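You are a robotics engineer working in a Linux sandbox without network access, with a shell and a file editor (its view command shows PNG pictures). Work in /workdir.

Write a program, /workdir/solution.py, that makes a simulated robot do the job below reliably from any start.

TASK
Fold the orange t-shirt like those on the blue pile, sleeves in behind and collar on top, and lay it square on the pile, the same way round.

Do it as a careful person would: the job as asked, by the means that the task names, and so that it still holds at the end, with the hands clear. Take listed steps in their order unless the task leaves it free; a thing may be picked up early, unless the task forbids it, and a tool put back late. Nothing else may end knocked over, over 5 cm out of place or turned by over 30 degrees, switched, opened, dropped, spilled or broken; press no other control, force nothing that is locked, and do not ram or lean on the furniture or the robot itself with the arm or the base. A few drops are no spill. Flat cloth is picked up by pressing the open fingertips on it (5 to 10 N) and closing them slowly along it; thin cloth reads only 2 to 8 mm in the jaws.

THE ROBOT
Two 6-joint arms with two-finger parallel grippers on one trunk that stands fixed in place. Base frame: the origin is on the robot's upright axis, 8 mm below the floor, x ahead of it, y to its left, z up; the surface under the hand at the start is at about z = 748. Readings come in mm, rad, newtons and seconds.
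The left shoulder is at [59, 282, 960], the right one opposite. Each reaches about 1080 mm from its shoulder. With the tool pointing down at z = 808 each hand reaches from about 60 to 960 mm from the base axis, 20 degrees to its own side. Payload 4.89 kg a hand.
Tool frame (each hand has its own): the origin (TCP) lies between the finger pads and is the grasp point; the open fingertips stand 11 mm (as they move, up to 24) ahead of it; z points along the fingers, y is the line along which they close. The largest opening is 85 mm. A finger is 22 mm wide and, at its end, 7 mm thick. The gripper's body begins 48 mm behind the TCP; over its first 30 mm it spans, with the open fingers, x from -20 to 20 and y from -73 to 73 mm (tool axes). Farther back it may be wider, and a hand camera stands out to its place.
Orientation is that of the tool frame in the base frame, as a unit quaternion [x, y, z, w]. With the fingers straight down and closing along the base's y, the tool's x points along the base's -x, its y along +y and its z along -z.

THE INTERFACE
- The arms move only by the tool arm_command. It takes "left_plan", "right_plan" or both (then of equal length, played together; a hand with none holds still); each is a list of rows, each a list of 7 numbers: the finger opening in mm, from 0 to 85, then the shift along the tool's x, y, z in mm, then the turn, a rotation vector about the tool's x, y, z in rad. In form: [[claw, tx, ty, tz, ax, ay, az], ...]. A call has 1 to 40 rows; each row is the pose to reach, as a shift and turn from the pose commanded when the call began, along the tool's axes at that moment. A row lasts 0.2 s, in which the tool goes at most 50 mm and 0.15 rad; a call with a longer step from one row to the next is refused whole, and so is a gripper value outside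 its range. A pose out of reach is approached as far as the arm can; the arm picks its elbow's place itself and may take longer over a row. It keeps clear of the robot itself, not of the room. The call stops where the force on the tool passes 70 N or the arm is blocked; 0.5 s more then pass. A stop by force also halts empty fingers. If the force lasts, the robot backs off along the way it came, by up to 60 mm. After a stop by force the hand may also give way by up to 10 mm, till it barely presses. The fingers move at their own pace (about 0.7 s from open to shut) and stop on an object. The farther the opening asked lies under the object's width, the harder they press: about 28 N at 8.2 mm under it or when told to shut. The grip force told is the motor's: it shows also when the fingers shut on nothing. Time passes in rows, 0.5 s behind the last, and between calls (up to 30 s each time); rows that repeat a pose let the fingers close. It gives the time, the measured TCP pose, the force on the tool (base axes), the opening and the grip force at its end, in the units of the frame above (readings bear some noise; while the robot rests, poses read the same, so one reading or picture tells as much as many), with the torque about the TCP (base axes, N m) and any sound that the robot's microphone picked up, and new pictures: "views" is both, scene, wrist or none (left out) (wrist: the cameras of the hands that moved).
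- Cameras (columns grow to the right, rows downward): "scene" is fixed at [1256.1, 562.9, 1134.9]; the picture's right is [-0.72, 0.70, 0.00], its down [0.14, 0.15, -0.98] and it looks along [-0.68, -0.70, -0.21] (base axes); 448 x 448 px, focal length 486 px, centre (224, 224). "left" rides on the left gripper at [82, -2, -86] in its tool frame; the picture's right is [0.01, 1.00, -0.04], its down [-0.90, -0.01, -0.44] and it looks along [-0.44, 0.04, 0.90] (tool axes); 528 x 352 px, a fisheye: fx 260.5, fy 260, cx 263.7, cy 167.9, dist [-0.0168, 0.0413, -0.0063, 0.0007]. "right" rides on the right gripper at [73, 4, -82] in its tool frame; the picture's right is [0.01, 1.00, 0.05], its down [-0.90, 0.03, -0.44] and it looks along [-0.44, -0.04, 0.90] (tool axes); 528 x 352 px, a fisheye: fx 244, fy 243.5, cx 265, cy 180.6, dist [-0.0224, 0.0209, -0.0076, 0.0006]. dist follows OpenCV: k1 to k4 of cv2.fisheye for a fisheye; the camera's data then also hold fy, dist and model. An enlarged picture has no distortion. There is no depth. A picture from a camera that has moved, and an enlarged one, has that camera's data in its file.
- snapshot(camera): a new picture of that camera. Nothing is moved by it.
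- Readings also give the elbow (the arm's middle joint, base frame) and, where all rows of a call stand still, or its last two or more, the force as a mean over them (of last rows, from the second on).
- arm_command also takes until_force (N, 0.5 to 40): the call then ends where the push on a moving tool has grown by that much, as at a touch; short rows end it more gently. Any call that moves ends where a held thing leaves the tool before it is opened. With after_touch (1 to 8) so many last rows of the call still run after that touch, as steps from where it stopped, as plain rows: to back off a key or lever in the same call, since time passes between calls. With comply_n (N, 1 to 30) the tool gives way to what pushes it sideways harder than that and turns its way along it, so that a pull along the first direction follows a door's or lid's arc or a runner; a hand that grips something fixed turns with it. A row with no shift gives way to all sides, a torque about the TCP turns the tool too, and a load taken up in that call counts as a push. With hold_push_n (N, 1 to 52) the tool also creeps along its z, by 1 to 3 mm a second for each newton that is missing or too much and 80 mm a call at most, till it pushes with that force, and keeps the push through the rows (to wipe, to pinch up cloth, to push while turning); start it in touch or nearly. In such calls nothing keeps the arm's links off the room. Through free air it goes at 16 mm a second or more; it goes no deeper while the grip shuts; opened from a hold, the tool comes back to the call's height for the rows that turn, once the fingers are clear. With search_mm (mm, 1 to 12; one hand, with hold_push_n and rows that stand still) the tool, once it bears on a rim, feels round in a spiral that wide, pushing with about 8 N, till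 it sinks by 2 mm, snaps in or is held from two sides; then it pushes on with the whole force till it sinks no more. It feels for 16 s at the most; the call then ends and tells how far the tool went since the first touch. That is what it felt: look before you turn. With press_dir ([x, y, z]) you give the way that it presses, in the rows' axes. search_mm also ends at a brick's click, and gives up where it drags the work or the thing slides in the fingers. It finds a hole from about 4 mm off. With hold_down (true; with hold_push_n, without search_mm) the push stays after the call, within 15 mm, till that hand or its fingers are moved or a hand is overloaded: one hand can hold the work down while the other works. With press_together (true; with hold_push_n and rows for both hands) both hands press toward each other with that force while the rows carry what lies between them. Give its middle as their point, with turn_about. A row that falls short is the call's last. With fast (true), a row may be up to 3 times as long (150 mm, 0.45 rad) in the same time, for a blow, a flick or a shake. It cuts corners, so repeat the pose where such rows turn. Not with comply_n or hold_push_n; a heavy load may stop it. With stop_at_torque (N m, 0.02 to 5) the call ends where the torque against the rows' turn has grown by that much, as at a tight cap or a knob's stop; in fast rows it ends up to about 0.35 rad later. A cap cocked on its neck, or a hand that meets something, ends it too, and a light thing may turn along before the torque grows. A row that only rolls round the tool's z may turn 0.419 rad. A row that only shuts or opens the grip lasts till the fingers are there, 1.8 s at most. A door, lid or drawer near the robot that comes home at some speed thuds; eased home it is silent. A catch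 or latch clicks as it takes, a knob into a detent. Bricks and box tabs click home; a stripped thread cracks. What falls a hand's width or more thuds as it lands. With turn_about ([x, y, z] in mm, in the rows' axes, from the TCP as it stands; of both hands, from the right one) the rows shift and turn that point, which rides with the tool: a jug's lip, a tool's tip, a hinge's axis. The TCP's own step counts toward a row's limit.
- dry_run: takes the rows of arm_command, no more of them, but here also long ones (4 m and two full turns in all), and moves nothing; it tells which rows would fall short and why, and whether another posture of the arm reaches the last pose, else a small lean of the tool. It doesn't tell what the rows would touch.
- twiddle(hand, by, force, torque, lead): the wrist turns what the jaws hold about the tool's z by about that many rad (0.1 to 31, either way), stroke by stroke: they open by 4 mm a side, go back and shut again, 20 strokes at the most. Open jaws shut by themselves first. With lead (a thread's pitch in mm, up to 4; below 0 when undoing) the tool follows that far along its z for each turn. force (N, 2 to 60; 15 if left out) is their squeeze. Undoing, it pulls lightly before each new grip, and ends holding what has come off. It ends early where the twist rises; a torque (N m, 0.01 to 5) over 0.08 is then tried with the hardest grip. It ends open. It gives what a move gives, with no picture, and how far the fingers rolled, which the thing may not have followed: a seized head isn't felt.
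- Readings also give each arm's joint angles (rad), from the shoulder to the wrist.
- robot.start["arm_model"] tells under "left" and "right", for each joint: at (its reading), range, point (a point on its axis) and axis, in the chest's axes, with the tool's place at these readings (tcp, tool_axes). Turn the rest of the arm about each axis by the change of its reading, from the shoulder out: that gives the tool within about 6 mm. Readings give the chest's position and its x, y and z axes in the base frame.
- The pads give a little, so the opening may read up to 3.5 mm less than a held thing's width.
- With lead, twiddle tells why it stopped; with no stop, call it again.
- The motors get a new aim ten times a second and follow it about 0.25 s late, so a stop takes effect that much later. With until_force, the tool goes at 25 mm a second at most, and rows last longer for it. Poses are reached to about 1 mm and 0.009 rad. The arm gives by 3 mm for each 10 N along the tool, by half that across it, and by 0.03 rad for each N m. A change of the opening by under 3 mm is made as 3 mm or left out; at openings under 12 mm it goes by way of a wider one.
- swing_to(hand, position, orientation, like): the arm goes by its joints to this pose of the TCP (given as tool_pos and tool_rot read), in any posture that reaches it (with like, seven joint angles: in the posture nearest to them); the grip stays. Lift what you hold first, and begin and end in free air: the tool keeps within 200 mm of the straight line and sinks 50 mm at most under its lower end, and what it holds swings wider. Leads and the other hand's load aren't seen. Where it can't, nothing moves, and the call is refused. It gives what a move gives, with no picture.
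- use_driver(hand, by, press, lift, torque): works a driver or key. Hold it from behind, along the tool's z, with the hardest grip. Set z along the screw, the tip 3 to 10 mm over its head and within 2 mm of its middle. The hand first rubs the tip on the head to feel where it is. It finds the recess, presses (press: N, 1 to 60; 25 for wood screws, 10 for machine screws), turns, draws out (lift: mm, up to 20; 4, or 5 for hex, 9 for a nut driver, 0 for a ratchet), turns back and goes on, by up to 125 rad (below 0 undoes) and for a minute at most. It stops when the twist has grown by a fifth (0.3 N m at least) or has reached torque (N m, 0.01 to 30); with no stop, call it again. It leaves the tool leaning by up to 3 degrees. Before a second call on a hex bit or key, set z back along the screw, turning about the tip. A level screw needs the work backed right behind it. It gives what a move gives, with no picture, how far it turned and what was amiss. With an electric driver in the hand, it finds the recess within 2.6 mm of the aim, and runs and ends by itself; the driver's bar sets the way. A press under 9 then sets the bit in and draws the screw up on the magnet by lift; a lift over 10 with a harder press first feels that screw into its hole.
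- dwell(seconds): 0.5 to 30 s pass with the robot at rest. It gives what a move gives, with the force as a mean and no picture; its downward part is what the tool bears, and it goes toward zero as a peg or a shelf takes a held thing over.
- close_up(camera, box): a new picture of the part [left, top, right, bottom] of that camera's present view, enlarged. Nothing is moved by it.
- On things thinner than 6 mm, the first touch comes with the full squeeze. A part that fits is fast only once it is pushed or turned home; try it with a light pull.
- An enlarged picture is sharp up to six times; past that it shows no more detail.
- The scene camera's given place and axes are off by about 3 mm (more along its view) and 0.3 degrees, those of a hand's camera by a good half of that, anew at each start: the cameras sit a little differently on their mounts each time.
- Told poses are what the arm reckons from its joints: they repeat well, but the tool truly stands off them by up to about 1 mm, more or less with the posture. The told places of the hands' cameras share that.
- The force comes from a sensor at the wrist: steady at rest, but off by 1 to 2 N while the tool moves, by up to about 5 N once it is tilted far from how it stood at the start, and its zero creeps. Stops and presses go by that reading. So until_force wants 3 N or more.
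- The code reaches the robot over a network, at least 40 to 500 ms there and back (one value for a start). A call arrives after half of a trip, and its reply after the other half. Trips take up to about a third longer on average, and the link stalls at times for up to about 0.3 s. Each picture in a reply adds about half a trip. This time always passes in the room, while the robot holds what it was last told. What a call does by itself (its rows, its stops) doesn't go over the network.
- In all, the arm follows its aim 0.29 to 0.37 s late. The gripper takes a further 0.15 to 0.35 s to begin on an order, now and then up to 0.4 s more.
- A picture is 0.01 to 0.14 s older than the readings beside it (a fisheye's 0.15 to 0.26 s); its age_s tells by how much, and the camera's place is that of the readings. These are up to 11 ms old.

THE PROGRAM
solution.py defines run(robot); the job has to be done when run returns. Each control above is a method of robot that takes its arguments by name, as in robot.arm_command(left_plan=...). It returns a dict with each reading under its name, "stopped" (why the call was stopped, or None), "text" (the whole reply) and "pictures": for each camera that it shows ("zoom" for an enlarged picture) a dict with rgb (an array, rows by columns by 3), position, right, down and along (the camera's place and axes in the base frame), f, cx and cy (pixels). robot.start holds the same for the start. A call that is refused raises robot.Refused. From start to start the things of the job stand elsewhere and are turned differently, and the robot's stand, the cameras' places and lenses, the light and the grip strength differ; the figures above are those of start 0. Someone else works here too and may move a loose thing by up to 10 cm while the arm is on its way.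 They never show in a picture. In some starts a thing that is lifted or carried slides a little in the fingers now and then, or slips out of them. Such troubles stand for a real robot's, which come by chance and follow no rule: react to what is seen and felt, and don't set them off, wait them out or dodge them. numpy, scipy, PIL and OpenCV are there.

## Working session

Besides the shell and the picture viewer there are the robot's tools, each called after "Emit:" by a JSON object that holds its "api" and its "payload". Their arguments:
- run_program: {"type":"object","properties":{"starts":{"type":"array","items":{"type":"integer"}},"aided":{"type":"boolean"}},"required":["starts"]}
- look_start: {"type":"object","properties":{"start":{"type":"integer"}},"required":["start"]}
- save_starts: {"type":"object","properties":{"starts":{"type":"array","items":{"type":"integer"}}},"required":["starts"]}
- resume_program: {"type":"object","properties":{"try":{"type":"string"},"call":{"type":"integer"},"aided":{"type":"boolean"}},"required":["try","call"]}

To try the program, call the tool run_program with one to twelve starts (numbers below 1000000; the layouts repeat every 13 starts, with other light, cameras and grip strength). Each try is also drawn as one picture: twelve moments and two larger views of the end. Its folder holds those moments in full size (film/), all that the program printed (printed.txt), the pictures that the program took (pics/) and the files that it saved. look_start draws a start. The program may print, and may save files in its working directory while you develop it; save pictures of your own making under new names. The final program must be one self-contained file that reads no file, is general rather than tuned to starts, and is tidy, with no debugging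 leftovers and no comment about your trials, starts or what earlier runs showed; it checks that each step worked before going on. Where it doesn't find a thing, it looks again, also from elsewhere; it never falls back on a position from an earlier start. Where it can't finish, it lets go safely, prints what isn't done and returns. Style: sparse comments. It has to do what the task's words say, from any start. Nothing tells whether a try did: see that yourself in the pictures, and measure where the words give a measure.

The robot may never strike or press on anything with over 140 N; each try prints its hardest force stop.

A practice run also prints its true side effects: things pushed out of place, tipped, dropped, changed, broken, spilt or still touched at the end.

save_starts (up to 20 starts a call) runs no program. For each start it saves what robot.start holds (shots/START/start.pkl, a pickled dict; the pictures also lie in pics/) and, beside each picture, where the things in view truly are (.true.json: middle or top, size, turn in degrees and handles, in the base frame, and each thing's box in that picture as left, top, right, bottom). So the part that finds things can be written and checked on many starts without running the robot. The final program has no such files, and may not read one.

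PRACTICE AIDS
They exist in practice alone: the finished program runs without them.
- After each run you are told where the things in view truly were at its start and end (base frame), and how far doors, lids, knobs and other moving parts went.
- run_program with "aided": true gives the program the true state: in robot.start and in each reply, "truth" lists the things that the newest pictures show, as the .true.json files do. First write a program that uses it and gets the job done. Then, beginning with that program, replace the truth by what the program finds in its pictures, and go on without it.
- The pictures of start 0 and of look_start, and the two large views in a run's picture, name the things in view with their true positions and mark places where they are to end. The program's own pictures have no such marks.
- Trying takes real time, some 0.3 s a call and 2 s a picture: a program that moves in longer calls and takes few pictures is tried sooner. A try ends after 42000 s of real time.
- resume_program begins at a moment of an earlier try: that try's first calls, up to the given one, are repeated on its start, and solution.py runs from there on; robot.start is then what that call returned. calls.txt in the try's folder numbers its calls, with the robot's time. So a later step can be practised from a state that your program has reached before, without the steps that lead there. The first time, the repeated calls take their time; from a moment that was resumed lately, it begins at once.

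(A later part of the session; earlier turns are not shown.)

View /workdir/pics/m.png

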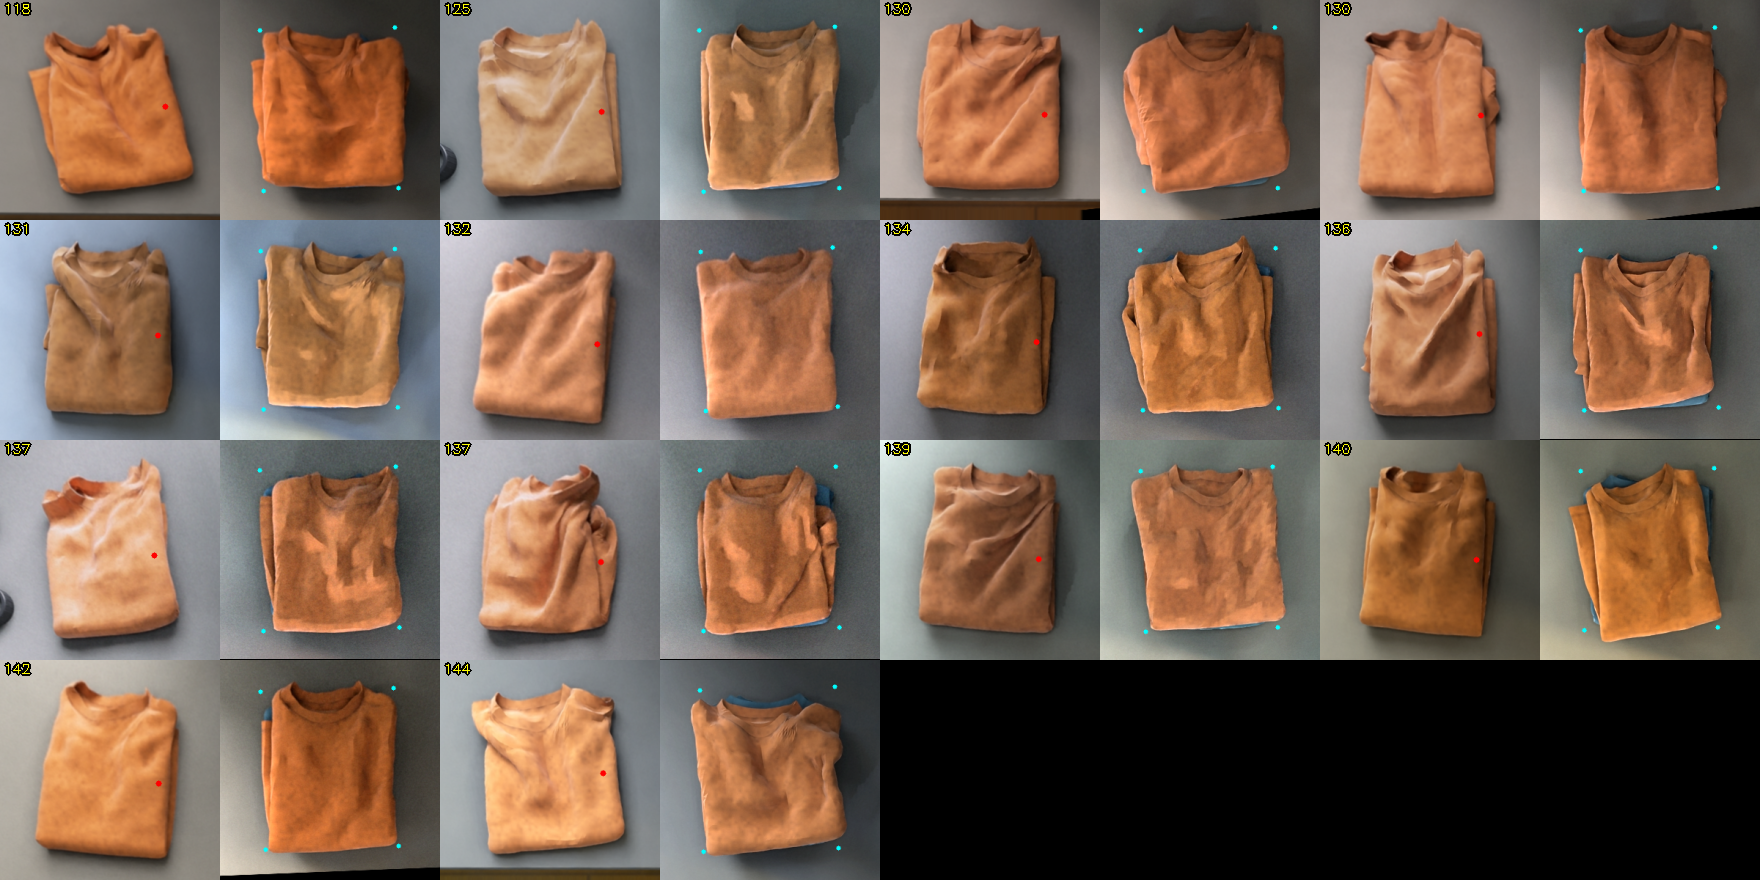

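```bash
cd /workdir; cat src/a_geo.py src/b_kin.py src/c_arms.py
```

```text
"""Spreads the crumpled orange t-shirt face down, folds it and lays it on the blue pile."""
import contextlib
import itertools
from collections import namedtuple

import cv2
import numpy as np
from scipy import ndimage
from scipy.spatial import cKDTree
from scipy.spatial.transform import Rotation as Rot

HANDS = ("left", "right")
OTHER = {"left": "right", "right": "left"}
SIDE = {"left": 1.0, "right": -1.0}
UP = np.array([0.0, 0.0, 1.0])


class Setback(Exception):
    """A step did not work; the job goes on from a fresh look."""


def norm(v):
    return np.linalg.norm(v, axis=-1)


def unit(v):
    v = np.asarray(v, float)
    return v / (norm(v)[..., None] + 1e-9)


def towards(angle):
    return np.stack([np.cos(angle), np.sin(angle)], -1)


def bearing(v):
    return np.arctan2(v[..., 1], v[..., 0])


def left_of(v):
    return np.stack([-v[..., 1], v[..., 0]], -1)


def wrap(angle, period=2 * np.pi):
    return (angle + period / 2) % period - period / 2


def turned(v, angle):
    return v * np.cos(angle) + left_of(v) * np.sin(angle)


def xyz(p, z):
    p = np.asarray(p, float)
    return np.concatenate([p[..., :2], np.broadcast_to(z, p.shape[:-1])[..., None]], -1)


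def project(pic, points):
    d = np.asarray(points, float) - pic["position"]
    x, y, z = d @ pic["right"], d @ pic["down"], d @ pic["along"]
    if pic.get("model") == "fisheye":
        r = np.hypot(x, y) + 1e-9
        t = np.arctan2(r, z)
        scale = t * np.polyval([*pic["dist"][::-1], 1.0], t * t) / r
    else:
        scale = 1 / np.maximum(z, 1e-3)
    return np.stack([pic["cx"] + pic["f"] * x * scale,
                     pic["cy"] + pic.get("fy", pic["f"]) * y * scale], -1)


# ---------------------------------------------------------------- arms

BASE = {h: np.array([60.0, 420.0 * SIDE[h], 960.0]) for h in HANDS}
UPPER_ARM, FOREARM, OFFSET, WRIST, TOOL, FINGER = 425.0, 392.0, 138.0, 100.0, 242.0, 23.5
# Balls round the fingers (3), camera, gripper (2), wrist (5), forearm (3), elbow (2), upper arm.
RADII = np.array([16, 24, 24, 26, 42, 44, 62, 64, 66, 56, 62, 50, 50, 50, 70, 83, 60.0])


def heading(hand, p):
    """The direction of the arm's plane when its wrist stands over p."""
    d = np.asarray(p, float)[..., :2] - BASE[hand][:2]
    return bearing(d) + SIDE[hand] * np.arcsin(np.minimum(1.0, OFFSET / norm(d)))


def orient(yaw, lean):
    """Fingers down, the camera looking along yaw, then leaned so that they point toward lean."""
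    lean = np.asarray(lean, float)
    return Rot.from_rotvec(xyz(-left_of(lean), 0.0)) * Rot.from_euler("z", yaw) * Rot.from_quat([0, 1, 0, 0])


def tip_to_tcp(axes):
    """From the place where the shut fingertips would touch a table to the TCP."""
    x, y, z = axes[..., 0], axes[..., 1], axes[..., 2]
    corner = xyz(8.0 * x * np.tanh(x[..., 2:] / 0.2), 11.0 * abs(x[..., 2]) + 4.0 * abs(y[..., 2]))
    return corner - FINGER * z


def arm_shape(hand, tcp, axes):
    """The balls' middles, and by how many mm the pose lies outside the arm's easy range."""
    x, y, z = axes[..., 0], axes[..., 1], axes[..., 2]
    wrist = tcp - TOOL * z
    angle = heading(hand, wrist)
    ahead, across = xyz(towards(angle), 0.0), xyz(left_of(towards(angle)), 0.0)
    bend = np.cross(z, across)
    knuckle = wrist - WRIST * unit(bend)
    out = SIDE[hand] * across
    shoulder = BASE[hand] - OFFSET * out
    span = knuckle - shoulder
    length, forward = norm(span), (span * ahead).sum(-1)
    rise = np.arctan2(span[..., 2], forward) + np.arccos(
        np.clip((UPPER_ARM ** 2 + length ** 2 - FOREARM ** 2) / (2 * UPPER_ARM * length), -1, 1))
    elbow = shoulder + UPPER_ARM * (np.cos(rise)[..., None] * ahead + np.sin(rise)[..., None] * UP)
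    a, b = knuckle + 127 * out, elbow + 130 * out
    balls = np.stack([tcp + 7 * z, tcp - 45 * z + 30 * y, tcp - 45 * z - 30 * y, tcp + 84 * x - 96 * z,
                      tcp - 90 * z, tcp - 160 * z, wrist, knuckle, knuckle - 20 * unit(bend), (knuckle + a) / 2, a,
                      *(a + k * (b - a) for k in (0.25, 0.5, 0.75)), b, elbow, (elbow + shoulder) / 2], -2)
    roll = np.arctan2((x * across).sum(-1), (y * across).sum(-1))
    excess = [length - 806, 300 - length, 170 - forward, 200 * (0.45 - norm(bend)), 100 * (abs(roll) - 2.85)]
    return balls, np.maximum(excess, 0).sum(0)


Aim = namedtuple("Aim", "tip yaw claw lean dip", defaults=(None,) * 5)
LEANS = np.array(list(itertools.product((-0.2, 0, 0.14, 0.27, 0.39, 0.5, 0.6, 0.7, 0.9, 1.15),
                                        (-0.45, -0.2, 0, 0.2, 0.45))))
PINCH_LEANS = np.array(list(itertools.product(np.linspace(-0.72, 0.72, 13), (-0.07, 0, 0.07, 0.14))))


class Arms:
    """Moves the fingertips in the bench's frame and picks leans that keep the arms clear.

    A leg maps a hand to its Aim; it may also give "step" (mm a row) or "rows" (at least so many).
    An Aim with a dip is a pinch: its jaws roll only as far as that lean, which lowers the outer finger.
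    """

    def __init__(self, robot, bench):
        self.robot, self.bench, self.reply = robot, bench, robot.start
        self.claw = {h: float(np.clip(self.opening(h), 0, 85)) for h in HANDS}
        self.sent = {h: self.measured(h) for h in HANDS}
        self.bias, self.margin = dict.fromkeys(HANDS, 0.0), -5.0

    def opening(self, hand):
        return self.reply[hand + "_opening"]

    def holds(self, hand):
        return self.claw[hand] == 0 and self.opening(hand) > 0.6

    def force(self, hand):
        return np.array(self.reply[hand + "_ft_force"], float)

    def measured(self, hand):
        return np.array(self.reply[hand + "_tool_pos"], float), Rot.from_quat(self.reply[hand + "_tool_rot"])

    def now(self, hand):
        tcp, rot = self.sent[hand]
        axes = rot.as_matrix()
        lean = unit(axes[:2, 2]) * np.arccos(np.clip(-axes[2, 2], -1, 1))
        tip = tcp - tip_to_tcp(axes) - self.bias[hand] * UP
        ahead = heading(hand, tip)
        yaw = ahead + wrap(-(orient(ahead, lean).inv() * rot).as_rotvec()[2])
        return Aim(self.bench.local(tip), yaw - self.bench.angle, self.claw[hand], turned(lean, -self.bench.angle))

    def pose(self, hand, tip, yaw, lean):
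        rot = orient(yaw + self.bench.angle, turned(np.asarray(lean, float), self.bench.angle))
        return self.bench.world(tip) + self.bias[hand] * UP + tip_to_tcp(rot.as_matrix()), rot

    def ahead(self, hand, p):
        return heading(hand, self.bench.world(xyz(p, 0.0))) - self.bench.angle

    def spare(self, hand, p):
        """How much farther than p the hand could reach on the bench."""
        return 1045.0 - norm((self.bench.world(xyz(p, 0.0)) - BASE[hand])[..., :2])

    def shape(self, hand, tip, yaw, lean):
        tcp, rot = self.pose(hand, tip, yaw, lean)
        balls, excess = arm_shape(hand, tcp, rot.as_matrix())
        balls = self.bench.local(balls)
        return balls, excess + self.bench.intrusion(balls[..., 1:, :], RADII[1:])

    def postures(self, hand, aim):
        """The leans that serve the aim, each with the arm's balls, its fault and its effort."""
        effort = 0.0
        if aim.lean is not None:
            lean = np.array([aim.lean], float)
        elif aim.dip is None:
            lean = turned(LEANS, self.ahead(hand, aim.tip))
        else:
            roll = aim.dip @ left_of(towards(aim.yaw))
            lean = turned(PINCH_LEANS * [1, np.copysign(1, roll)] + [0, roll], aim.yaw)
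            effort = 60 * PINCH_LEANS[:, 1] ** 2
        return lean, *self.shape(hand, aim.tip, aim.yaw, lean), effort + norm(lean) ** 2 * (1.0 if aim.tip[2] < 70 else 0.3)

    def cost(self, hand, aim):
        _, _, fault, effort = self.postures(hand, aim)
        return (2.0 * fault + effort).min()

    def waypoints(self, legs, at):
        points = []
        for leg in legs:
            goal = {}
            for h in HANDS:
                aim = leg.get(h, Aim())
                goal[h] = Aim(*(a if b is None else b for a, b in zip(at[h][:3], aim)), *aim[3:])
            count = max(1, *(int(np.ceil(max(norm(goal[h].tip - at[h].tip) / 135,
                                             abs(goal[h].yaw - at[h].yaw) / 0.7))) for h in HANDS))
            for k in np.arange(1, count + 1) / count:
                points.append({**leg, **{h: Aim(at[h].tip + k * (goal[h].tip - at[h].tip),
                                                at[h].yaw + k * (goal[h].yaw - at[h].yaw), goal[h].claw,
                                                goal[h].lean if k == 1 else None, goal[h].dip) for h in HANDS}})
            at = points[-1]
        return points

    def plan(self, legs, start=None):
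        """The waypoints with their leans, the worst fault (mm) that remains on the way, and its cost."""
        start = start or {h: self.now(h) for h in HANDS}
        points = self.waypoints(legs, start)
        before, leans = start, [[np.array([start[h].lean], float) for h in HANDS]]
        total, steps, faults = np.zeros((1, 1)), [], []
        for point in points:
            options, balls, excess, effort, change = [], [], [], [], []
            for h, earlier in zip(HANDS, leans[-1]):
                lean, shape, fault, strain = self.postures(h, point[h])
                way = norm(point[h].tip - before[h].tip) + 0.3 * norm(point[OTHER[h]].tip - before[OTHER[h]].tip)
                options.append(lean)
                balls.append(shape.reshape(-1, 3).astype(np.float32))
                excess.append(fault)
                effort.append(strain)
                change.append(norm(earlier[:, None] - lean) ** 2 * 150 / (way + 3))
            overlap = self.margin - self.gaps(*balls)
            fault = excess[0][:, None] + excess[1] + np.maximum(overlap, 0)
            first = total[:, None, :] + change[0][:, :, None]
            second = first.min(0)[:, :, None] + change[1][None]
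            total = second.min(1) + effort[0][:, None] + effort[1] + 2.0 * fault + 0.015 * np.maximum(overlap + 20, 0)
            steps.append((first.argmin(0), second.argmin(1)))
            faults.append(fault)
            leans.append(options)
            before = point
        i, j = np.unravel_index(total.argmin(), total.shape)
        worst = 0.0
        for point, options, fault, (first, second) in list(zip(points, leans[1:], faults, steps))[::-1]:
            worst = max(worst, fault[i, j])
            for h, lean in zip(HANDS, (options[0][i], options[1][j])):
                point[h] = point[h]._replace(lean=lean)
            j = second[i, j]
            i = first[i, j]
        return [start] + points, worst, total.min()

    @staticmethod
    def gaps(a, b):
        """The least room between the arms, for each posture of the one and of the other."""
        n = len(RADII)
        apart = np.sqrt(np.maximum((a * a).sum(1)[:, None] + (b * b).sum(1) - 2 * a @ b.T, 0))
        gap = (apart.reshape(len(a), -1, n) - RADII.astype(np.float32)).min(2)
        return (gap.reshape(-1, n, gap.shape[1]) - RADII[:, None]).min(1)

    def easiest(self, ways):
        """Of several lists of legs, the one that suits the arms best, or None if none is clear."""
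        scored = [(cost, legs) for legs in ways for _, fault, cost in [self.plan(legs)] if fault < 6]
        return min(scored, key=lambda item: item[0])[1] if scored else None

    def rest(self, hand):
        """A place where an idle hand is out of the other's way."""
        for x, y in ((420, 470), (420, 400), (420, 330), (480, 280)):
            tip = xyz(self.bench.local(np.array([x, y * SIDE[hand], 0.0])), 330.0)
            if self.shape(hand, tip, self.ahead(hand, tip), [0.0, 0.0])[1] == 0:
                break
        return Aim(tip, self.ahead(hand, tip))

    def move(self, *legs, then=(), step=45.0, tolerance=12.0, **options):
        """Goes along the legs, leaning so that those of then can follow. False if a touch or a lost grip ends it."""
        points, fault, _ = self.plan([*legs, *({**leg, "later": True} for leg in then)])
        if fault > tolerance:
            raise Setback(f"the arms have no clear way, by {fault:.0f} mm")
        points, rows = [point for point in points if "later" not in point], []
            gap = min(self.gaps(*(self.shape(h, e[h].tip, e[h].yaw, e[h].lean)[0] for h in HANDS)).min() for e in (a, b))
            count, ways = b.get("rows", 1), []
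            for h in HANDS:
                (p, r), (q, s) = (self.pose(h, e[h].tip, e[h].yaw, e[h].lean) for e in (a, b))
                ways.append(norm(q - p))
                count = max(count, norm(b[h].tip - a[h].tip) / b.get("step", step), (r.inv() * s).magnitude() / 0.135)
            # A row is cut short where one arm steps into the room that the other is just leaving.
            count = max(count, max(ways) / 46.5, min(ways) / max(gap - self.margin, 12))
            count = int(np.ceil(count - 1e-6))
            for k in np.arange(1, count + 1) / count:
                rows.append({h: (*self.pose(h, *(a[h][i] + k * (b[h][i] - a[h][i]) for i in (0, 1, 3))), b[h].claw)
                             for h in HANDS})
        for _ in range(len(rows) // 40 + 5):
            holding = [h for h in HANDS if self.holds(h)]
            why = self.send(rows[:40], options)
            if not why:
                rows = rows[40:]
            elif "left the tool" in why and all(self.holds(h) for h in holding):
                rows = rows[np.argmin([sum(norm(row[h][0] - self.sent[h][0]) for h in HANDS) for row in rows[:40]]):]
            elif "left the tool" in why or ("until_force" in options and "as much as was asked" in why):
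                return False
            else:
                break
            if not rows:
                return True
        raise Setback(why)

    def send(self, rows, options):
        """Plays the rows and tells what stopped them, if anything."""
        plans = {}
        for h in HANDS:
            origin, back = self.sent[h][0], self.sent[h][1].inv()
            plan = np.array([[c, *back.apply(p - origin), *(back * r).as_rotvec()] for p, r, c in (row[h] for row in rows)])
            if np.abs(plan - [self.claw[h], 0, 0, 0, 0, 0, 0]).max() > 1e-3 or (h == "right" and not plans):
                plans[h + "_plan"] = plan.tolist()
        self.reply = self.robot.arm_command(**plans, **options)
        why, text = self.reply["stopped"], self.reply["text"]
        if not why and "out of reach" in text and max(norm(rows[-1][h][0] - self.measured(h)[0]) for h in HANDS) > 7:
            why = "a pose is out of reach"
            self.margin += 7.0 * ("the other arm" in text)
        for h in HANDS:
            (p, r, claw), (q, s) = rows[-1][h], self.measured(h)
            if why:
                self.sent[h] = (q, s)
                shut = 0 in (self.claw[h], *(row[h][2] for row in rows)) and self.opening(h) < 14
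                self.claw[h] = 0.0 if shut else float(np.clip(self.opening(h), 0, 85))
            else:
                pull = 0.5 if h + "_plan" in plans and self.bench.local(q)[2] > 60 and not self.holds(h) else 0.0
                self.sent[h] = (p + pull * (q - p), r * Rot.from_rotvec(pull * (r.inv() * s).as_rotvec()))
                self.claw[h] = claw
        return why
```

```bash
cd /workdir; cat src/g_cloth.py
```

```text
# ---------------------------------------------------------------- handling cloth

HOVER, HANG, PINCH, JAWS, INSET = 100.0, 480.0, 0.5, 26.0, 12.0
CLIMB = ((320, 40), (200, 95), (120, 115), (70, 112), (30, 78), (8, 38), (0, 16))  # (way to go, height over the pile)
LEVEL = np.zeros(2)  # the dip of a hand that bears on both fingertips
HANGING = (-7.0, 9.0)  # how the length and width of a folded shirt change as it hangs from its side
SAG = 0.06  # by this angle a folded shirt that hangs from its side sags toward its collar


def at(spots, height, **more):
    return {**{h: Aim(xyz(p, height)) for h, p in spots.items()}, **more}


def shifted(leg, shifts, share=1.0):
    return {k: aim._replace(tip=aim.tip + share * shifts[k]) if k in shifts else aim for k, aim in leg.items()}


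def raised(leg, by):
    return shifted(leg, dict.fromkeys(HANDS, UP), by)


def arc(start, end, height, drag=0.0):
    """The path of an edge that is turned over from start to end; in rising it draws the cloth back by drag."""
    t = np.pi * np.array([[0.31 if drag else 0.25], [0.38], [0.5], [0.62], [0.75], [0.88], [1.0]])
    span, back = end - start, drag * unit(start - end)
    bow = np.c_[start + back + span * (1 - np.cos(t)) / 2, np.maximum(height * t / np.pi, 0.41 * norm(span) * np.sin(t))]
    return np.vstack([xyz(start, PINCH), xyz(start + 0.04 * span + 0.3 * back, 0.15 * norm(span)), bow])


class Hands:
    def __init__(self, arms, bench):
        self.arms, self.bench, self.hanging = arms, bench, False

    def approaches(self, spots, inward, opening=JAWS, dip=0.12, slack=np.pi / 2, height=PINCH):
        """Ways to set open jaws on the spots, if possible so that they close across the cloth's edge."""
        arms, choices = self.arms, []
        for h, p in spots.items():
            ahead = arms.ahead(h, p)
            choices.append([])
            for square in bearing(inward[h]) + np.array([0.5, -0.5]) * np.pi:
                aims = [(Aim(xyz(p, height), ahead + wrap(square + off - ahead), opening, None, dip * inward[h]), off)
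                        for off in np.linspace(-slack, slack, 9)]
                choices[-1].append(min(aims, key=lambda item: arms.cost(h, item[0]) + 2 * item[1] ** 2)[0])
        idle = {h: arms.rest(h) for h in HANDS if h not in spots}
        return [[{**{h: Aim(a.tip + HOVER * UP, a.yaw, opening) for h, a in zip(spots, aims)}, **idle},
                 {h: a._replace(tip=a.tip + 28 * UP) for h, a in zip(spots, aims)},
                 {**dict(zip(spots, aims)), "step": 7}] for aims in itertools.product(*choices)]

    def touch(self, hand):
        """Lowers the hand till it bears on the cloth, and tells the height."""
        now = self.arms.now(hand)
        self.arms.move({**{h: self.arms.now(h) for h in HANDS}, hand: now._replace(tip=xyz(now.tip, -4.0 - now.claw / 8))},
                       step=4.0, until_force=3.5, tolerance=30)
        return self.arms.now(hand).tip[2]

    def jaws(self, hands, opening):
        self.arms.move({h: self.arms.now(h)._replace(claw=opening if h in hands else None) for h in HANDS}, tolerance=30)

    def pinch(self, legs, least=0.6):
        """Plays the approach with which the legs begin and shuts the jaws, anew if they hold too little."""
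        arms, hands = self.arms, [h for h in HANDS if h in legs[1]]
        arms.move(*legs[:3], then=legs[3:])
        self.jaws(hands, 0.0)
        for h in hands:
            if arms.opening(h) <= least:
                still, dip = {k: arms.now(k) for k in HANDS}, legs[2][h].dip
                again = still[h]._replace(claw=legs[0][h].claw + 12, lean=still[h].lean - 0.6 * dip)
                arms.move(*({**still, h: again._replace(tip=again.tip + xyz(8 * unit(dip), z)), "rows": 4} for z in (20, -1)))
                self.jaws([h], 0.0)
        return all(arms.holds(h) for h in hands)

    def check(self, hands):
        for h in hands:
            if not self.arms.holds(h):
                raise Setback(f"the {h} hand holds no cloth")

    def let_go(self, wipes, opening=JAWS, steady=()):
        """Opens, and strokes the pinched edge flat along the wipes."""
        arms = self.arms
        ends, still = {h: arms.now(h).tip + xyz(wipes[h], 0.0) for h in wipes}, {h: arms.now(h) for h in steady}
        self.jaws(wipes, opening)
        arms.move({**still, **{h: Aim(p) for h, p in ends.items()}, "step": 10},
                  {**still, **{h: Aim(p + 90 * UP) for h, p in ends.items()}}, tolerance=30)

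    def reach(self, tracks):
        """The reach that is to spare when each hand takes one of the two tracks."""
        return max(min(self.arms.spare(h, t).min() for h, t in zip(hands, tracks)) for hands in (HANDS, HANDS[::-1]))

    def plan_fold(self, paths, **pinch):
        """The legs that pinch where the two paths begin and follow them."""
        ways = []
        for hands in (HANDS, HANDS[::-1]):
            tracks = dict(zip(hands, paths))
            if min(self.arms.spare(h, path).min() for h, path in tracks.items()) > 0:
                spots = {h: path[0, :2] for h, path in tracks.items()}
                carry = [{**{h: Aim(p) for h, p in zip(hands, points)}, "step": 22} for points in zip(*paths)]
                inward = {h: unit((path[-1] - path[-3])[:2]) for h, path in tracks.items()}
                ways += [down + carry[1:] for down in self.approaches(spots, inward, **pinch)]
        return self.arms.easiest(ways)

    def fold(self, legs, wipe, drift=lambda: np.zeros(2), least=0.6):
        """Plays a planned fold, following the drift of the cloth below. False if it had to be taken back."""
        arms = self.arms
        onward = {h: unit((legs[-1][h].tip - legs[-3][h].tip)[:2]) for h in HANDS}
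        if not self.pinch(legs, least):
            self.let_go({h: 0 * onward[h] for h in HANDS})
            return False
        # A second pinch, or one with fingers that point outward, takes the cloth farther in.
        deeper = {h: (arms.now(h).tip - legs[2][h].tip)[:2] @ onward[h] + 60 * max(0, -0.1 - arms.now(h).lean @ onward[h])
                  for h in HANDS}
        arms.move(*legs[3:7], then=legs[7:])
        if not all(arms.holds(h) for h in HANDS):
            behind = [leg for leg in (legs[4], legs[3]) if all(leg[h].tip[2] < arms.now(h).tip[2] for h in HANDS)]
            arms.move(*behind, raised(legs[2], 10.0), tolerance=30)
            self.let_go({h: -wipe * onward[h] for h in HANDS})
            return False
        shift = drift()
        if shift @ onward["left"] > 5 and arms.plan([shifted(leg, dict.fromkeys(HANDS, xyz(shift, 0))) for leg in legs[7:]])[1] > 3:
            pull = xyz(-(shift @ onward["left"] + 5) * onward["left"], 0.0)
            arms.move(shifted(legs[4], dict.fromkeys(HANDS, pull)), legs[6], then=legs[7:])
            shift = drift()
        shifts = {h: xyz(shift - deeper[h] * onward[h], 0.0) for h in HANDS}
        descent = [shifted(leg, shifts, share) for share, leg in zip((0.5, 0.9, 1, 1), legs[7:])]
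        if not arms.move(*descent, tolerance=30):
            arms.move(descent[-1], tolerance=30)
        self.let_go({h: wipe * onward[h] for h in HANDS})
        return True

    def plan_slide(self, spots, before, after, opening=JAWS):
        """Ways to press open fingertips on the spots and slide the cloth from one frame to the other."""
        turn = after.angle - before.angle
        frames = [Frame(before.origin + k * (after.origin - before.origin), before.angle + k * turn)
                  for k in np.linspace(0, 1, 2 + int(abs(turn) / 0.25))[1:]]
        across = {h: towards(self.arms.ahead(h, p) + (np.pi - turn) / 2) for h, p in spots.items()}
        return [down + [{**{h: Aim(xyz(f.place(before.own(p)), PINCH), down[0][h].yaw + f.angle - before.angle, dip=LEVEL)
                            for h, p in spots.items()}, "step": 18} for f in frames]
                for down in self.approaches(spots, across, opening, dip=0.0)]

    def plan_stretch(self, spots, by):
        """The legs that press on two spots and stroke them apart."""
        ways = []
        for hands in (HANDS, HANDS[::-1]):
            pair = dict(zip(hands, spots))
            outward = {h: unit(p - pair[OTHER[h]]) for h, p in pair.items()}
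            stroke = {**{h: Aim(xyz(p + by / 2 * outward[h], PINCH), dip=LEVEL) for h, p in pair.items()}, "step": 6}
            ways += [down + [stroke] for down in self.approaches(pair, {h: left_of(outward[h]) for h in HANDS}, 50.0, 0.0)]
        return self.arms.easiest(ways)

    def slide(self, legs, thickness=0.0):
        arms = self.arms
        hands = [h for h in HANDS if h in legs[1]]
        arms.move(legs[0], raised(legs[1], thickness), then=legs[2:])
        heights = {h: self.touch(h) - 2.0 for h in hands}
        arms.move(*({**leg, **{h: leg[h]._replace(tip=xyz(leg[h].tip, heights[h])) for h in hands}} for leg in legs[2:]),
                  {h: Aim(xyz(legs[-1][h].tip, HOVER + 20)) for h in hands})

    def pat(self, frame, spots, floor=0.0):
        """Presses the cloth flat with open fingertips at the spots (along, across, height) of the frame."""
        arms = self.arms
        tips = [xyz(frame.place(spot[:2]), floor + spot[2]) for spot in spots]
        ways = [down[:1] + [{h: Aim(tip + z * UP), "step": step} for tip in tips for z, step in ((50, 45), (0, 12), (50, 30))]
                + [{h: Aim(tips[-1] + HOVER * UP)}] for h in HANDS
                for down in self.approaches({h: tips[0][:2]}, {h: left_of(towards(frame.angle))}, 45.0, 0.0, height=floor + 8)]
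        legs = arms.easiest(ways)
        if legs:
            arms.move(*legs)

    def abreast(self, u, height, width, **more):
        """Both hands astride the lane; u may differ between them."""
        u, width = np.broadcast_to(u, 2), min(width, self.bench.lane_width - 100)
        half = np.sqrt(width ** 2 - (u[0] - u[1]) ** 2) / 2
        return at({h: [u[k], self.bench.lane + SIDE[h] * half] for k, h in enumerate(HANDS)}, height, **more)

    def plan_hold(self, grips, inward):
        """The legs that pinch the two grips and hang the shirt up by them."""
        line = grips["left"] - grips["right"]
        turn = wrap(np.pi / 2 - bearing(line))
        top = self.abreast(40.0, HANG, max(norm(line) - 30, 150.0), step=36)
        return self.arms.easiest([down + [{**top, **{h: top[h]._replace(yaw=down[0][h].yaw + turn) for h in HANDS}}]
                                  for down in self.approaches(grips, inward)])

    def hold_up(self, legs, widest):
        """Lifts the shirt and draws it taut between the hands; tells how far apart they are to stay."""
        arms = self.arms
        self.pinch(legs)
        self.check(HANDS)
        self.hanging = True
        arms.move(*legs[3:])
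        self.check(HANDS)
        apart = self.abreast(40.0, HANG, widest, step=3)
        slack = arms.move({**apart, **{h: apart[h]._replace(lean=arms.now(h).lean) for h in HANDS}},
                          until_force=3.5, tolerance=40)
        width = norm(arms.now("left").tip - arms.now("right").tip) - (0 if slack else 14)
        arms.move(self.abreast(30.0, HANG, width))
        self.check(HANDS)
        return width

    def lay_out(self, width, goal):
        """Draws the hanging shirt over the bench's edge, which smooths it, till the hands are at u = goal."""
        arms, lane = self.arms, self.bench.lane
        us = np.arange(goal, 100.0, -5.0)
        far = np.array([us[np.argmax(arms.spare(h, np.c_[us, 0 * us + lane + SIDE[h] * width / 2]) > 22)] for h in HANDS])
        far = np.minimum(far, far.min() + np.clip(2 * (goal - far.min() - 140), 0, 0.4 * width))
        arms.move(self.abreast(-80.0, HANG - 60, width), self.abreast(-80.0, 100.0, width),
                  self.abreast(50.0, 40.0, width, step=30), self.abreast(far.min() - 20, 30.0, width, step=30),
                  self.abreast(far, 12.0, width, step=20))
        self.check(HANDS)
        self.hanging = False
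        long = HANDS[int(arms.spare("right", [goal, lane]) > arms.spare("left", [goal, lane]))]
        rest, overhangs = goal - far.mean(), goal - far.mean() > 150
        wipe = np.array([16.0, 0.0])
        self.let_go({h: wipe for h in ([long] if overhangs else HANDS)})
        if rest > 30:
            spot = np.array([far.mean() - 45, lane])
            idle = {} if overhangs else {OTHER[long]: arms.rest(OTHER[long])}
            ways = [[{long: Aim(xyz(spot, HOVER), arms.ahead(long, spot) + turn, 50.0), **idle},
                     {long: Aim(xyz(spot, 30.0), dip=LEVEL)}, {long: Aim(xyz(spot + [rest, 0], 0.0), dip=LEVEL), "step": 20}]
                    for turn in (0.0, -0.4, 0.4, -0.8, 0.8)]
            *down, tow = arms.easiest(ways) or ways[0]
            arms.move(*down, then=[tow], tolerance=30)
            height = self.touch(long) - 2.0
            arms.move({long: arms.now(long)._replace(tip=xyz(spot, height))}, tolerance=30)
            if overhangs:
                self.let_go({OTHER[long]: wipe}, steady=[long])
            arms.move(raised(tow, height), at({long: tow[long].tip}, HOVER), tolerance=30)

    def single_pulls(self, sight):
        """Pulls by one hand, which the cloth trails: the spots pressed, the cloth's frames, and the effort."""
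        spread = norm(sight.cloth - sight.middle).mean() ** 2
        for spot in (sight.snap(p, 35.0) for p in sight.outline[::22]):
            for off in (0.0, -0.3, 0.3, -0.6, 0.6):
                way, angle = turned(unit(spot - sight.middle), off), 0.0
                creasing = max(1.0, np.ptp(sight.outline @ left_of(way)) / 230) ** 2
                for length in range(25, 200, 25):
                    arm = turned(spot - sight.middle, angle)
                    angle += 25 * left_of(arm) @ way / (spread + arm @ arm)
                    after = Frame(spot + length * way, angle)
                    hand = max(HANDS, key=lambda h: self.arms.spare(h, [spot, after.origin]).min())
                    yield [{hand: spot}], Frame(spot, 0.0), after, creasing * (0.1 * length + 15 * abs(off))

    def double_pulls(self, sight):
        """The same for both hands, at two places along the leading edge."""
        inner = sight.cloth[sight.inside(sight.cloth) > 30]
        for way in towards(np.arange(16) * np.pi / 8):
            across = (inner - sight.middle) @ left_of(way)
            ends = [[inner[np.argmax(inner @ way - 4 * abs(across - k * end))] for k in (0.7, 0.5, 0.3)]
                    for end in (across.max(), across.min())]
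            pairs = sorted(itertools.product(*ends), key=lambda pair: -norm(pair[0] - pair[1]))
            spots = [dict(zip(hands, pair)) for pair in pairs for hands in (HANDS, HANDS[::-1]) if norm(pair[0] - pair[1]) > 150]
            for length, bend in itertools.product(range(25, 200, 25), (0.0, -1.0, 1.0)):
                after = Frame(sight.middle + length * way, bend * length / 800)
                yield spots, Frame(sight.middle, 0.0), after, (0.1 + 0.05 * abs(bend)) * length

    def bring(self, sight, frame, lack, works, thickness=0.0):
        """Pulls the shirt over free bench to where its frame lacks least and, if possible, the next step works."""
        arms, bench, rim, options = self.arms, self.bench, sight.outline[::8], []
        room = min(8.0, bench.grid.sample(bench.room, rim).min())
        for choices, before, after, effort in itertools.chain(self.single_pulls(sight), self.double_pulls(sight)):
            def carried(p):
                return after.place(before.own(p))

            moved = carried(rim)
            if bench.grid.sample(bench.room, moved).min() < room or moved[:, 0].min() < -20 or moved[:, 0].max() > 570:
                continue
            choices = [spots for spots in choices if all(min(p[0], carried(p)[0]) > 25 and arms.spare(h, [p, carried(p)]).min() > 20
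                                                         for h, p in spots.items())]
            if choices:
                goal = Frame(carried(frame.origin), frame.angle + after.angle)
                options.append((lack(goal) + effort, goal, choices[:4], before, after))
        options = sorted(options, key=lambda option: option[0])[:30]
        for _, _, choices, before, after in itertools.chain((option for option in options if works(option[1])), options):
            for spots in choices:
                legs = arms.easiest(self.plan_slide(spots, before, after, 50.0))
                if legs:
                    return self.slide(legs, thickness)
        raise Setback("the shirt cannot be pulled into reach")

    def swivel(self, sight, angle):
        """Turns the spread shirt on the bench under both hands, as much of the angle as one stroke allows."""
        before = Frame(sight.middle, 0.0)
        rim = [sight.snap(sight.middle + 150 * towards(a), 45.0) for a in np.arange(12) * np.pi / 6]
        for most in (1.1, 0.8, 0.5):
            after = Frame(np.array([235.0, self.bench.lane]), np.clip(angle, -most, most))
            pairs = [(rim[k], rim[(k + n) % 12]) for k in range(12) for n in (4, 6, 8)]
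            pairs = [dict(zip(HANDS, pair)) for pair in sorted(pairs, key=lambda pair: -norm(pair[0] - pair[1]))]
            for spots in pairs:
                if all(self.arms.spare(h, [p, after.place(before.own(p))]).min() > 25 for h, p in spots.items()):
                    legs = self.arms.easiest(self.plan_slide(spots, before, after))
                    if legs:
                        return self.slide(legs)
        raise Setback("the shirt cannot be turned")

    def plan_stack(self, packet, grip, inset, goal):
        """The legs that draw the folded shirt up on the pile by its side: steeply, so as not to push the pile along."""
        pile, side, spot = self.bench.pile, np.sign(grip[1]), packet.place(grip)
        angle = pile.angle + SAG * side
        inward, back = (-side * left_of(towards(a)) for a in (packet.angle, angle))
        ways = []
        for h in HANDS:
            downs = self.approaches({h: spot}, {h: inward}, 2 * inset + 14, 0.28, 0.0)
            for (hover, *down), pitch, roll in itertools.product(downs, np.arange(-0.15, 0.7, 0.15), (-0.2, 0, 0.25, 0.45)):
                down = [{**leg, h: leg[h]._replace(lean=pitch * towards(packet.angle) + leg[h].dip)} for leg in down]
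                climb = [Aim(xyz(goal + d * back, pile.height + z), hover[h].yaw + wrap(angle - packet.angle),
                             lean=pitch * towards(angle) - roll * (1 - d / CLIMB[0][0]) * back)
                         for d, z in CLIMB if d < (spot - goal) @ back]
                ways.append([hover, *down, *({h: aim, "step": 16} for aim in climb)])
        return self.arms.easiest(ways)

    def stack(self, legs):
        arms, hand = self.arms, next(h for h in HANDS if h in legs[1])
        self.pinch(legs, 4.4)
        self.check([hand])
        climb = [shifted(leg, {hand: xyz(arms.now(hand).tip - legs[2][hand].tip, 0.0)}) for leg in legs[3:]]
        arms.move(*climb[:-5], then=climb[-5:], tolerance=20)
        self.check([hand])
        arms.move(*climb[-5:], tolerance=20)
        self.check([hand])
        self.let_go({hand: 12 * unit((legs[-1][hand].tip - legs[-3][hand].tip)[:2])}, 40.0)

    def pick_up(self, sight, floor):
        """Pinches the shirt at its far end, so that it falls open when it is lifted."""
        arms, inner = self.arms, sight.cloth[sight.inside(sight.cloth) > 14]
        hand = max(HANDS, key=lambda h: arms.spare(h, sight.middle))
        spot = inner[np.argmax(inner[:, 0] + 3 * np.minimum(arms.spare(hand, inner) - 40, 0))]
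        legs = arms.easiest(self.approaches({hand: spot}, {hand: towards(np.pi)}, 40.0, 0.0, height=floor + 25))
        if legs is None:
            raise Setback("the shirt is out of reach")
        arms.move(*legs[:2], then=legs[2:])
        self.touch(hand)
        self.jaws([hand], 0.0)
        self.check([hand])
        self.hanging = True

    def put_down(self):
        """Lays what the hands still hold along the front of the bench, and lets go."""
        arms, lane = self.arms, self.bench.lane
        tips = {h: arms.now(h).tip for h in HANDS}
        holding = [h for h in HANDS if self.hanging and arms.holds(h)]
        if len(holding) == 1:
            h, = holding
            arms.move({k: Aim(xyz(tips[k], max(tips[k][2], 330.0))) for k in HANDS}, tolerance=40)
            arms.move({**at({h: [130, lane]}, 560.0), OTHER[h]: arms.rest(OTHER[h])},
                      *(at({h: [130, lane + SIDE[h] * v]}, z, step=30) for v, z in ((-190, 540), (220, 90), (250, 15))),
                      tolerance=40)
        elif holding:
            width = norm(tips["left"] - tips["right"])
            arms.move(self.abreast(40.0, HANG, width), self.abreast(150.0, 20.0, width), tolerance=40)
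        self.hanging = False
        low = [h for h in HANDS if arms.claw[h] == 0 or arms.now(h).tip[2] < 60]
        if low:
            self.let_go({h: np.zeros(2) for h in low}, 40.0)
```

```bash
cd /workdir; cat src/h_job.py
```

```text
# ---------------------------------------------------------------- the job

STATIONS = np.array([-360.0, -285.0, -210.0, -140.0, -90.0])  # places along the shirt, from its collar


class Job:
    """Each step begins with a fresh look. The shirt is folded face down, with its collar toward the robot."""

    def __init__(self, robot):
        self.bench = Bench()
        self.arms = Arms(robot, self.bench)
        self.eyes = Eyes(robot, self.arms, self.bench)
        self.hands = Hands(self.arms, self.bench)
        self.step, self.sides, self.half = self.survey, [], None
        self.heap_turned, self.shakes, self.strokes, self.fresh_starts, self.flaws = False, 0, 0, 0, []

    def survey(self):
        self.eyes.find_bench()
        self.half = self.bench.pile.size[1] / 2 - 4
        self.step = self.spread

    def look(self, height=5.0):
        sight = self.eyes.look(height)
        if np.mean(self.bench.pile.inside(sight.cloth) > 0) > 0.08:
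            self.step = self.inspect
            raise Setback("the shirt has come to lie on the pile")
        return sight

    def spread(self):
        sight = self.look()
        frame = sight.fit(PATTERN)
        known = sight.match(frame) > 0.3
        collar = known and sight.match(frame, SHOULDERS) > 0.55
        hem = (known and sight.match(frame, HEM) > 0.5) or (collar and abs(frame.angle) < 0.8 and sight.cut.sum() > 30)
        face_up = collar and sight.neckline(frame) > 0.21
        cover = np.sort(sight.inside(frame.place(TRUNK)))
        flat = collar and sight.match(frame) > 0.55 and cover[0] > -25 and cover[1] > max(6 - 2 * self.shakes, -12)
        pleats = 2 * BODY - sum(sight.edges(frame, STATIONS[:3]).values())
        askew = wrap(np.pi - frame.angle)
        mark(f"m={sight.match(frame):.2f} h={sight.match(frame, HEM):.2f} s={sight.match(frame, SHOULDERS):.2f} n={sight.neckline(frame):.2f} t={sight.inside(frame.place(TRUNK)).min():.0f}\n", (frame.place(PATTERN), (0, 255, 0), 1))
        if face_up and abs(frame.angle) > 0.8:
            self.hands.swivel(sight, -frame.angle)
        elif collar and not face_up and abs(askew) < 0.5 and self.smooth(sight, frame, pleats):
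            return
        elif flat and not face_up and abs(askew) < 0.5:
            self.sides = []
            self.fold_side(sight, sight.spine(self.half, []))
        elif flat and not face_up and abs(askew) < 1.5:
            self.hands.swivel(sight, askew)
        elif hem and abs(frame.angle) < 1.9:
            self.shake_out(sight, frame, [(-LENGTH, BODY), (-LENGTH, -BODY)], 1)
        elif collar and abs(askew) < 1.5:
            self.shake_out(sight, frame, [(-42, 125), (-42, -125)], -1)
        else:
            self.open_heap(sight)

    def smooth(self, sight, frame, pleats):
        """Strokes the shirt apart if lengthwise pleats take that much from its width at the stations."""
        if self.strokes < 2 and np.median(pleats) > 11 and pleats.max() < 90:
            for a in (*STATIONS[np.argsort(-pleats)], *STATIONS[3:]):
                spots = [(a, side * (min(edge[0], BODY + 30) - 45)) for side, edge in sight.edges(frame, [a]).items()]
                legs = self.hands.plan_stretch(frame.place(spots), pleats.max() + 16)
                if legs:
                    mark("smooth", (frame.place(spots), (255, 0, 0), 5))
                    self.strokes += 1
                    self.hands.slide(legs)
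                    return True
        return False

    def open_heap(self, sight):
        arms, hands, tips = self.arms, self.hands, sight.tips()
        frame = Frame(sight.middle, 0.0)
        if norm(tips[0] - tips[1]) < 330 and not self.heap_turned:
            after = Frame(np.array([140.0, self.bench.lane]), wrap(np.pi / 2 - bearing(tips[0] - tips[1])))
            legs = arms.easiest([way for h in HANDS for way in hands.plan_slide({h: sight.middle}, frame, after, 85.0)])
            self.heap_turned = True
            if legs:
                return hands.slide(legs, 50.0)
        self.shake_out(sight, frame, frame.own(tips), 0)

    def shake_out(self, sight, frame, points, inward):
        """Hangs the shirt up by two points of the frame and lays it out again.

        Inward is 1 at the hem, -1 at the shoulders and 0 where the points are just the ends of a bundle.
        """
        hands = self.hands
        points = np.array(points, float)
        grips = frame.own(np.array([sight.snap(p, INSET) for p in frame.place(points)]))
        mark(f"hold {inward}", (frame.place(grips), (255, 0, 0), 5))

        def overhang(f):
            return max(0.0, 14 - f.place(points)[:, 0].min())

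        def plan(f):
            pair = f.place(grips)
            pair = dict(zip(HANDS, pair[np.argsort(-self.bench.world(xyz(pair, 0.0))[:, 1] - pair[:, 1])]))
            if not overhang(f) and all(self.arms.spare(h, p) > 0 for h, p in pair.items()):
                middle = f.place(frame.own(sight.middle))
                return hands.plan_hold(pair, {h: inward * towards(f.angle) if inward else unit(middle - p)
                                              for h, p in pair.items()})

        legs = plan(frame)
        if legs is None:
            return hands.bring(sight, frame, lambda f: max(0, 50 - hands.reach(f.place(grips)))
                               + 2 * max(0, 45 - f.place(points)[:, 0].min()), plan)
        widest = {1: 2 * (BODY - INSET) + 6, -1: 260.0, 0: 500.0}[inward]
        hands.lay_out(hands.hold_up(legs, widest), 450.0)
        self.heap_turned, self.shakes, self.strokes = False, self.shakes + 1, 0

    def fold_on(self):
        """Checks the side folds by the shirt's width, and makes the next fold."""
        sight = self.look(8.0)
        for sides in (self.sides, self.sides[:-1]):
            frame = sight.spine(self.half, sides)
            waist, chest = sight.edges(frame, range(-240, -401, -40)), sight.edges(frame, range(-70, -191, -30))
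            misfit = waist[1] + waist[-1] - (2 * BODY - len(sides) * (BODY - self.half))
            mark(f"{misfit.round().astype(int).tolist()}{[chest[s].max() for s in sides]}\n".replace(" ", ""), (frame.place([(a, b * self.half) for a in range(0, -440, -8) for b in (-1, 0, 1)]), (0, 255, 0), 1))
            if sides and np.sort(abs(misfit))[-2] < 32 and all(chest[side].max() < self.half + 35 for side in sides):
                self.sides = sides
                return (self.fold_side if len(sides) < 2 else self.fold_half)(sight, frame)
        self.step = self.spread

    def fold_side(self, sight, frame):
        hands, moves = self.hands, {}
        for side in {1, -1} - set(self.sides):
            moves[side] = []
            for point, height, slack in (((-128, 235), 16.0 + 8 * len(self.sides), 10), ((22 - LENGTH, BODY), 11.0, 0)):
                a, b = frame.own(sight.snap(frame.place(np.multiply(point, [1, side])), INSET))
                moves[side].append(((a, b), (a, side * (2 * self.half + slack) - b), height))

        def paths(f, side):
            return [arc(f.place(start), f.place(end), height) for start, end, height in moves[side]]

        def lack(f):
            return max(0, 30 - max(hands.reach(paths(f, side)) for side in moves)) + 0.6 * max(0, 20 - f.origin[0])

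        def plan(f):
            for side in sorted(moves, key=lambda side: -hands.reach(paths(f, side))):
                legs = hands.plan_fold(paths(f, side), opening=32.0)
                if legs:
                    return side, legs

        found = plan(frame)
        if found is None:
            mark("bring")
            return hands.bring(sight, frame, lack, plan)
        mark("side", ([found[1][k][h].tip for h in HANDS for k in (2, -1)], (255, 0, 0), 5))
        self.sides.append(found[0])
        self.step = self.fold_on
        if hands.fold(found[1], 12.0, least=1.7) and len(self.sides) == 2:
            hands.pat(frame, [(-55, self.half - 36, 5), (-55, 36 - self.half, 5), (-132, -22, 7), (-132, 22, 7)])

    def fold_half(self, sight, frame):
        hands, hem = self.hands, sight.hem(frame)
        across = [side * (edge[0] - 16) for side, edge in sight.edges(frame, [-75]).items()]
        starts = np.array([(np.clip(sight.extent(frame, (-90, b), (1, 0)) - 103, -55, -28), b) for b in across])
        ends = hem + starts * [-1, 1] - [20, np.mean(across)]

        def paths(f, drag):
            return [arc(f.place(start), f.place(end), 22.0, drag) for start, end in zip(starts, ends)]

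        def drags(f):
            """The pulls that bring the hem within reach, best first; the fold should stay on the bench."""
            crease = f.place(hem + [200, 0])[0]
            return sorted(np.arange(0.0, crease + 40, 15.0), key=lambda drag: max(0, 45 - hands.reach(paths(f, drag)))
                          + 0.3 * abs(crease - drag - 90))

        def lack(f):
            return max(0, 20 - hands.reach(paths(f, drags(f)[0]))) + 2 * max(0, 55 - f.place(starts)[:, 0].min())

        def plan(f):
            for drag in drags(f)[:4] if f.place(starts)[:, 0].min() > 33 else ():
                legs = hands.plan_fold(paths(f, drag), opening=46.0, dip=0.15, slack=0.3)
                if legs:
                    return legs, f._replace(origin=f.place(drag * unit((starts - ends).mean(0))))

        def drift():
            off = self.eyes.glance(drawn.place(hem)).hem(drawn) - hem
            mark(f"drift {off.round()}"); peek(hands, "top", ("scene", "left", "right"))
            return turned(off, drawn.angle) * (abs(off) < [70, 35]).all()

        found = plan(frame)
        if found is None:
            mark("bring")
            return hands.bring(sight, frame, lack, plan)
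        mark("half", (frame.place(np.vstack([starts, ends])), (255, 0, 0), 5))
        legs, drawn = found
        self.step = self.press
        if not hands.fold(legs, 28.0, drift, 2.8):
            self.step = self.fold_on

    def press(self):
        """Checks the folded shirt's shape, and presses its creases."""
        sight, pile = self.look(12.0), self.bench.pile
        packet = sight.oblong(pile.angle)
        mark(f"{packet.size.round()} {packet.angle:.2f} {sight.area / packet.size.prod():.2f}")
        if packet.size[0] > LENGTH - 60:
            self.step = self.fold_on
            return
        if (packet.size > pile.size + 45).any():
            return self.start_over(sight, 0.0)
        crease = 20 - packet.size[0] / 2
        self.step = self.put_on_pile
        self.hands.pat(packet, [(crease, -48, 8), (crease, 48, 8), (20, 35, 11), (20, -35, 11)])

    def put_on_pile(self):
        self.eyes.look_at_pile()
        hands, sight, pile = self.hands, self.look(12.0), self.bench.pile
        mark(str(sight.flaws(pile, HANGING)))
        if self.fresh_starts < 2 and not sight.cut.any() and sight.flaws(pile, HANGING):
            return self.start_over(sight, 0.0)
        packet = sight.oblong(pile.angle)
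        frame, excess = Frame(packet.middle, packet.angle), packet.size - pile.size
        mark(f"{packet.size.round()} {frame.angle:.2f}"); peek(hands, "packet", ("scene",))
        side, inset = -np.sign(pile.own(frame.origin)[1]), np.clip(16 + excess[1] / 2, 21, 28)
        grip = frame.own(sight.snap(frame.place([frame.own(sight.middle)[0] - 4, side * packet.size[1] / 2]), inset))
        goal = pile.place(grip + [0, -side * 6])

        def lack(f):
            along, across = abs(pile.own(f.origin))
            return max(0, along - 25) + 2 * max(0, 290 - across) + 300 * max(0, abs(wrap(f.angle - pile.angle)) - 0.1)

        def plan(f):
            return lack(f) < 40 and hands.plan_stack(f, grip, inset, goal)

        legs = plan(frame)
        if not legs:
            mark("bring")
            return hands.bring(sight, frame, lack, plan, 25.0)
        self.step = self.press
        hands.stack(legs)
        self.step = self.inspect
        length, width = pile.size / 2
        hands.pat(pile, [(grip[0], side * (width - 48), 12), (length - 38, side * 42, 8), (length - 38, -side * 42, 8)], pile.height)

    def inspect(self):
        self.step, pile = self.press, self.bench.pile
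        sight, moved = self.eyes.look_on_pile()
        final(self, sight)
        outline = pile.own(sight.outline)
        off = abs(np.array([outline.max(0), -outline.min(0)]) - pile.size / 2).max()
        self.flaws = sight.flaws(pile) + ["it is not in line with the pile"] * int(moved or off > 24)
        mark(str(self.flaws))
        if self.flaws and (self.fresh_starts < 2 or off > 60):
            return self.start_over(sight, pile.height)
        self.step = None

    def start_over(self, sight, floor):
        print("The fold is not neat enough; opening the shirt again.")
        self.hands.pick_up(sight, floor)
        self.step, self.shakes, self.fresh_starts = self.spread, 0, self.fresh_starts + 1
        self.hands.put_down()
        if floor:
            self.eyes.look_at_pile()

    def withdraw(self):
        arms = self.arms
        for move in (self.hands.put_down, lambda: self.hands.jaws(HANDS, 60.0),
                     lambda: arms.move({h: arms.rest(h) for h in HANDS}, tolerance=25)):
            with contextlib.suppress(Setback, arms.robot.Refused):
                move()


def run(robot):
    job, setbacks = Job(robot), 0
    for _ in range(85):
        try:
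            job.hands.put_down()
            job.step()
        except (Setback, ValueError, robot.Refused) as trouble:
            print(f"Setback: {trouble}")
            setbacks += 1
        if job.step is None or setbacks > 15:
            break
    job.withdraw()
    if job.step:
        print(f"Not done: the shirt does not lie folded on the pile; gave up at the step '{job.step.__name__}'.")
    elif job.flaws:
        print(f"Not quite done: the folded shirt lies on the pile, but {' and '.join(job.flaws)}.")
    else:
        print("Done: the folded shirt lies square on the pile.")
```

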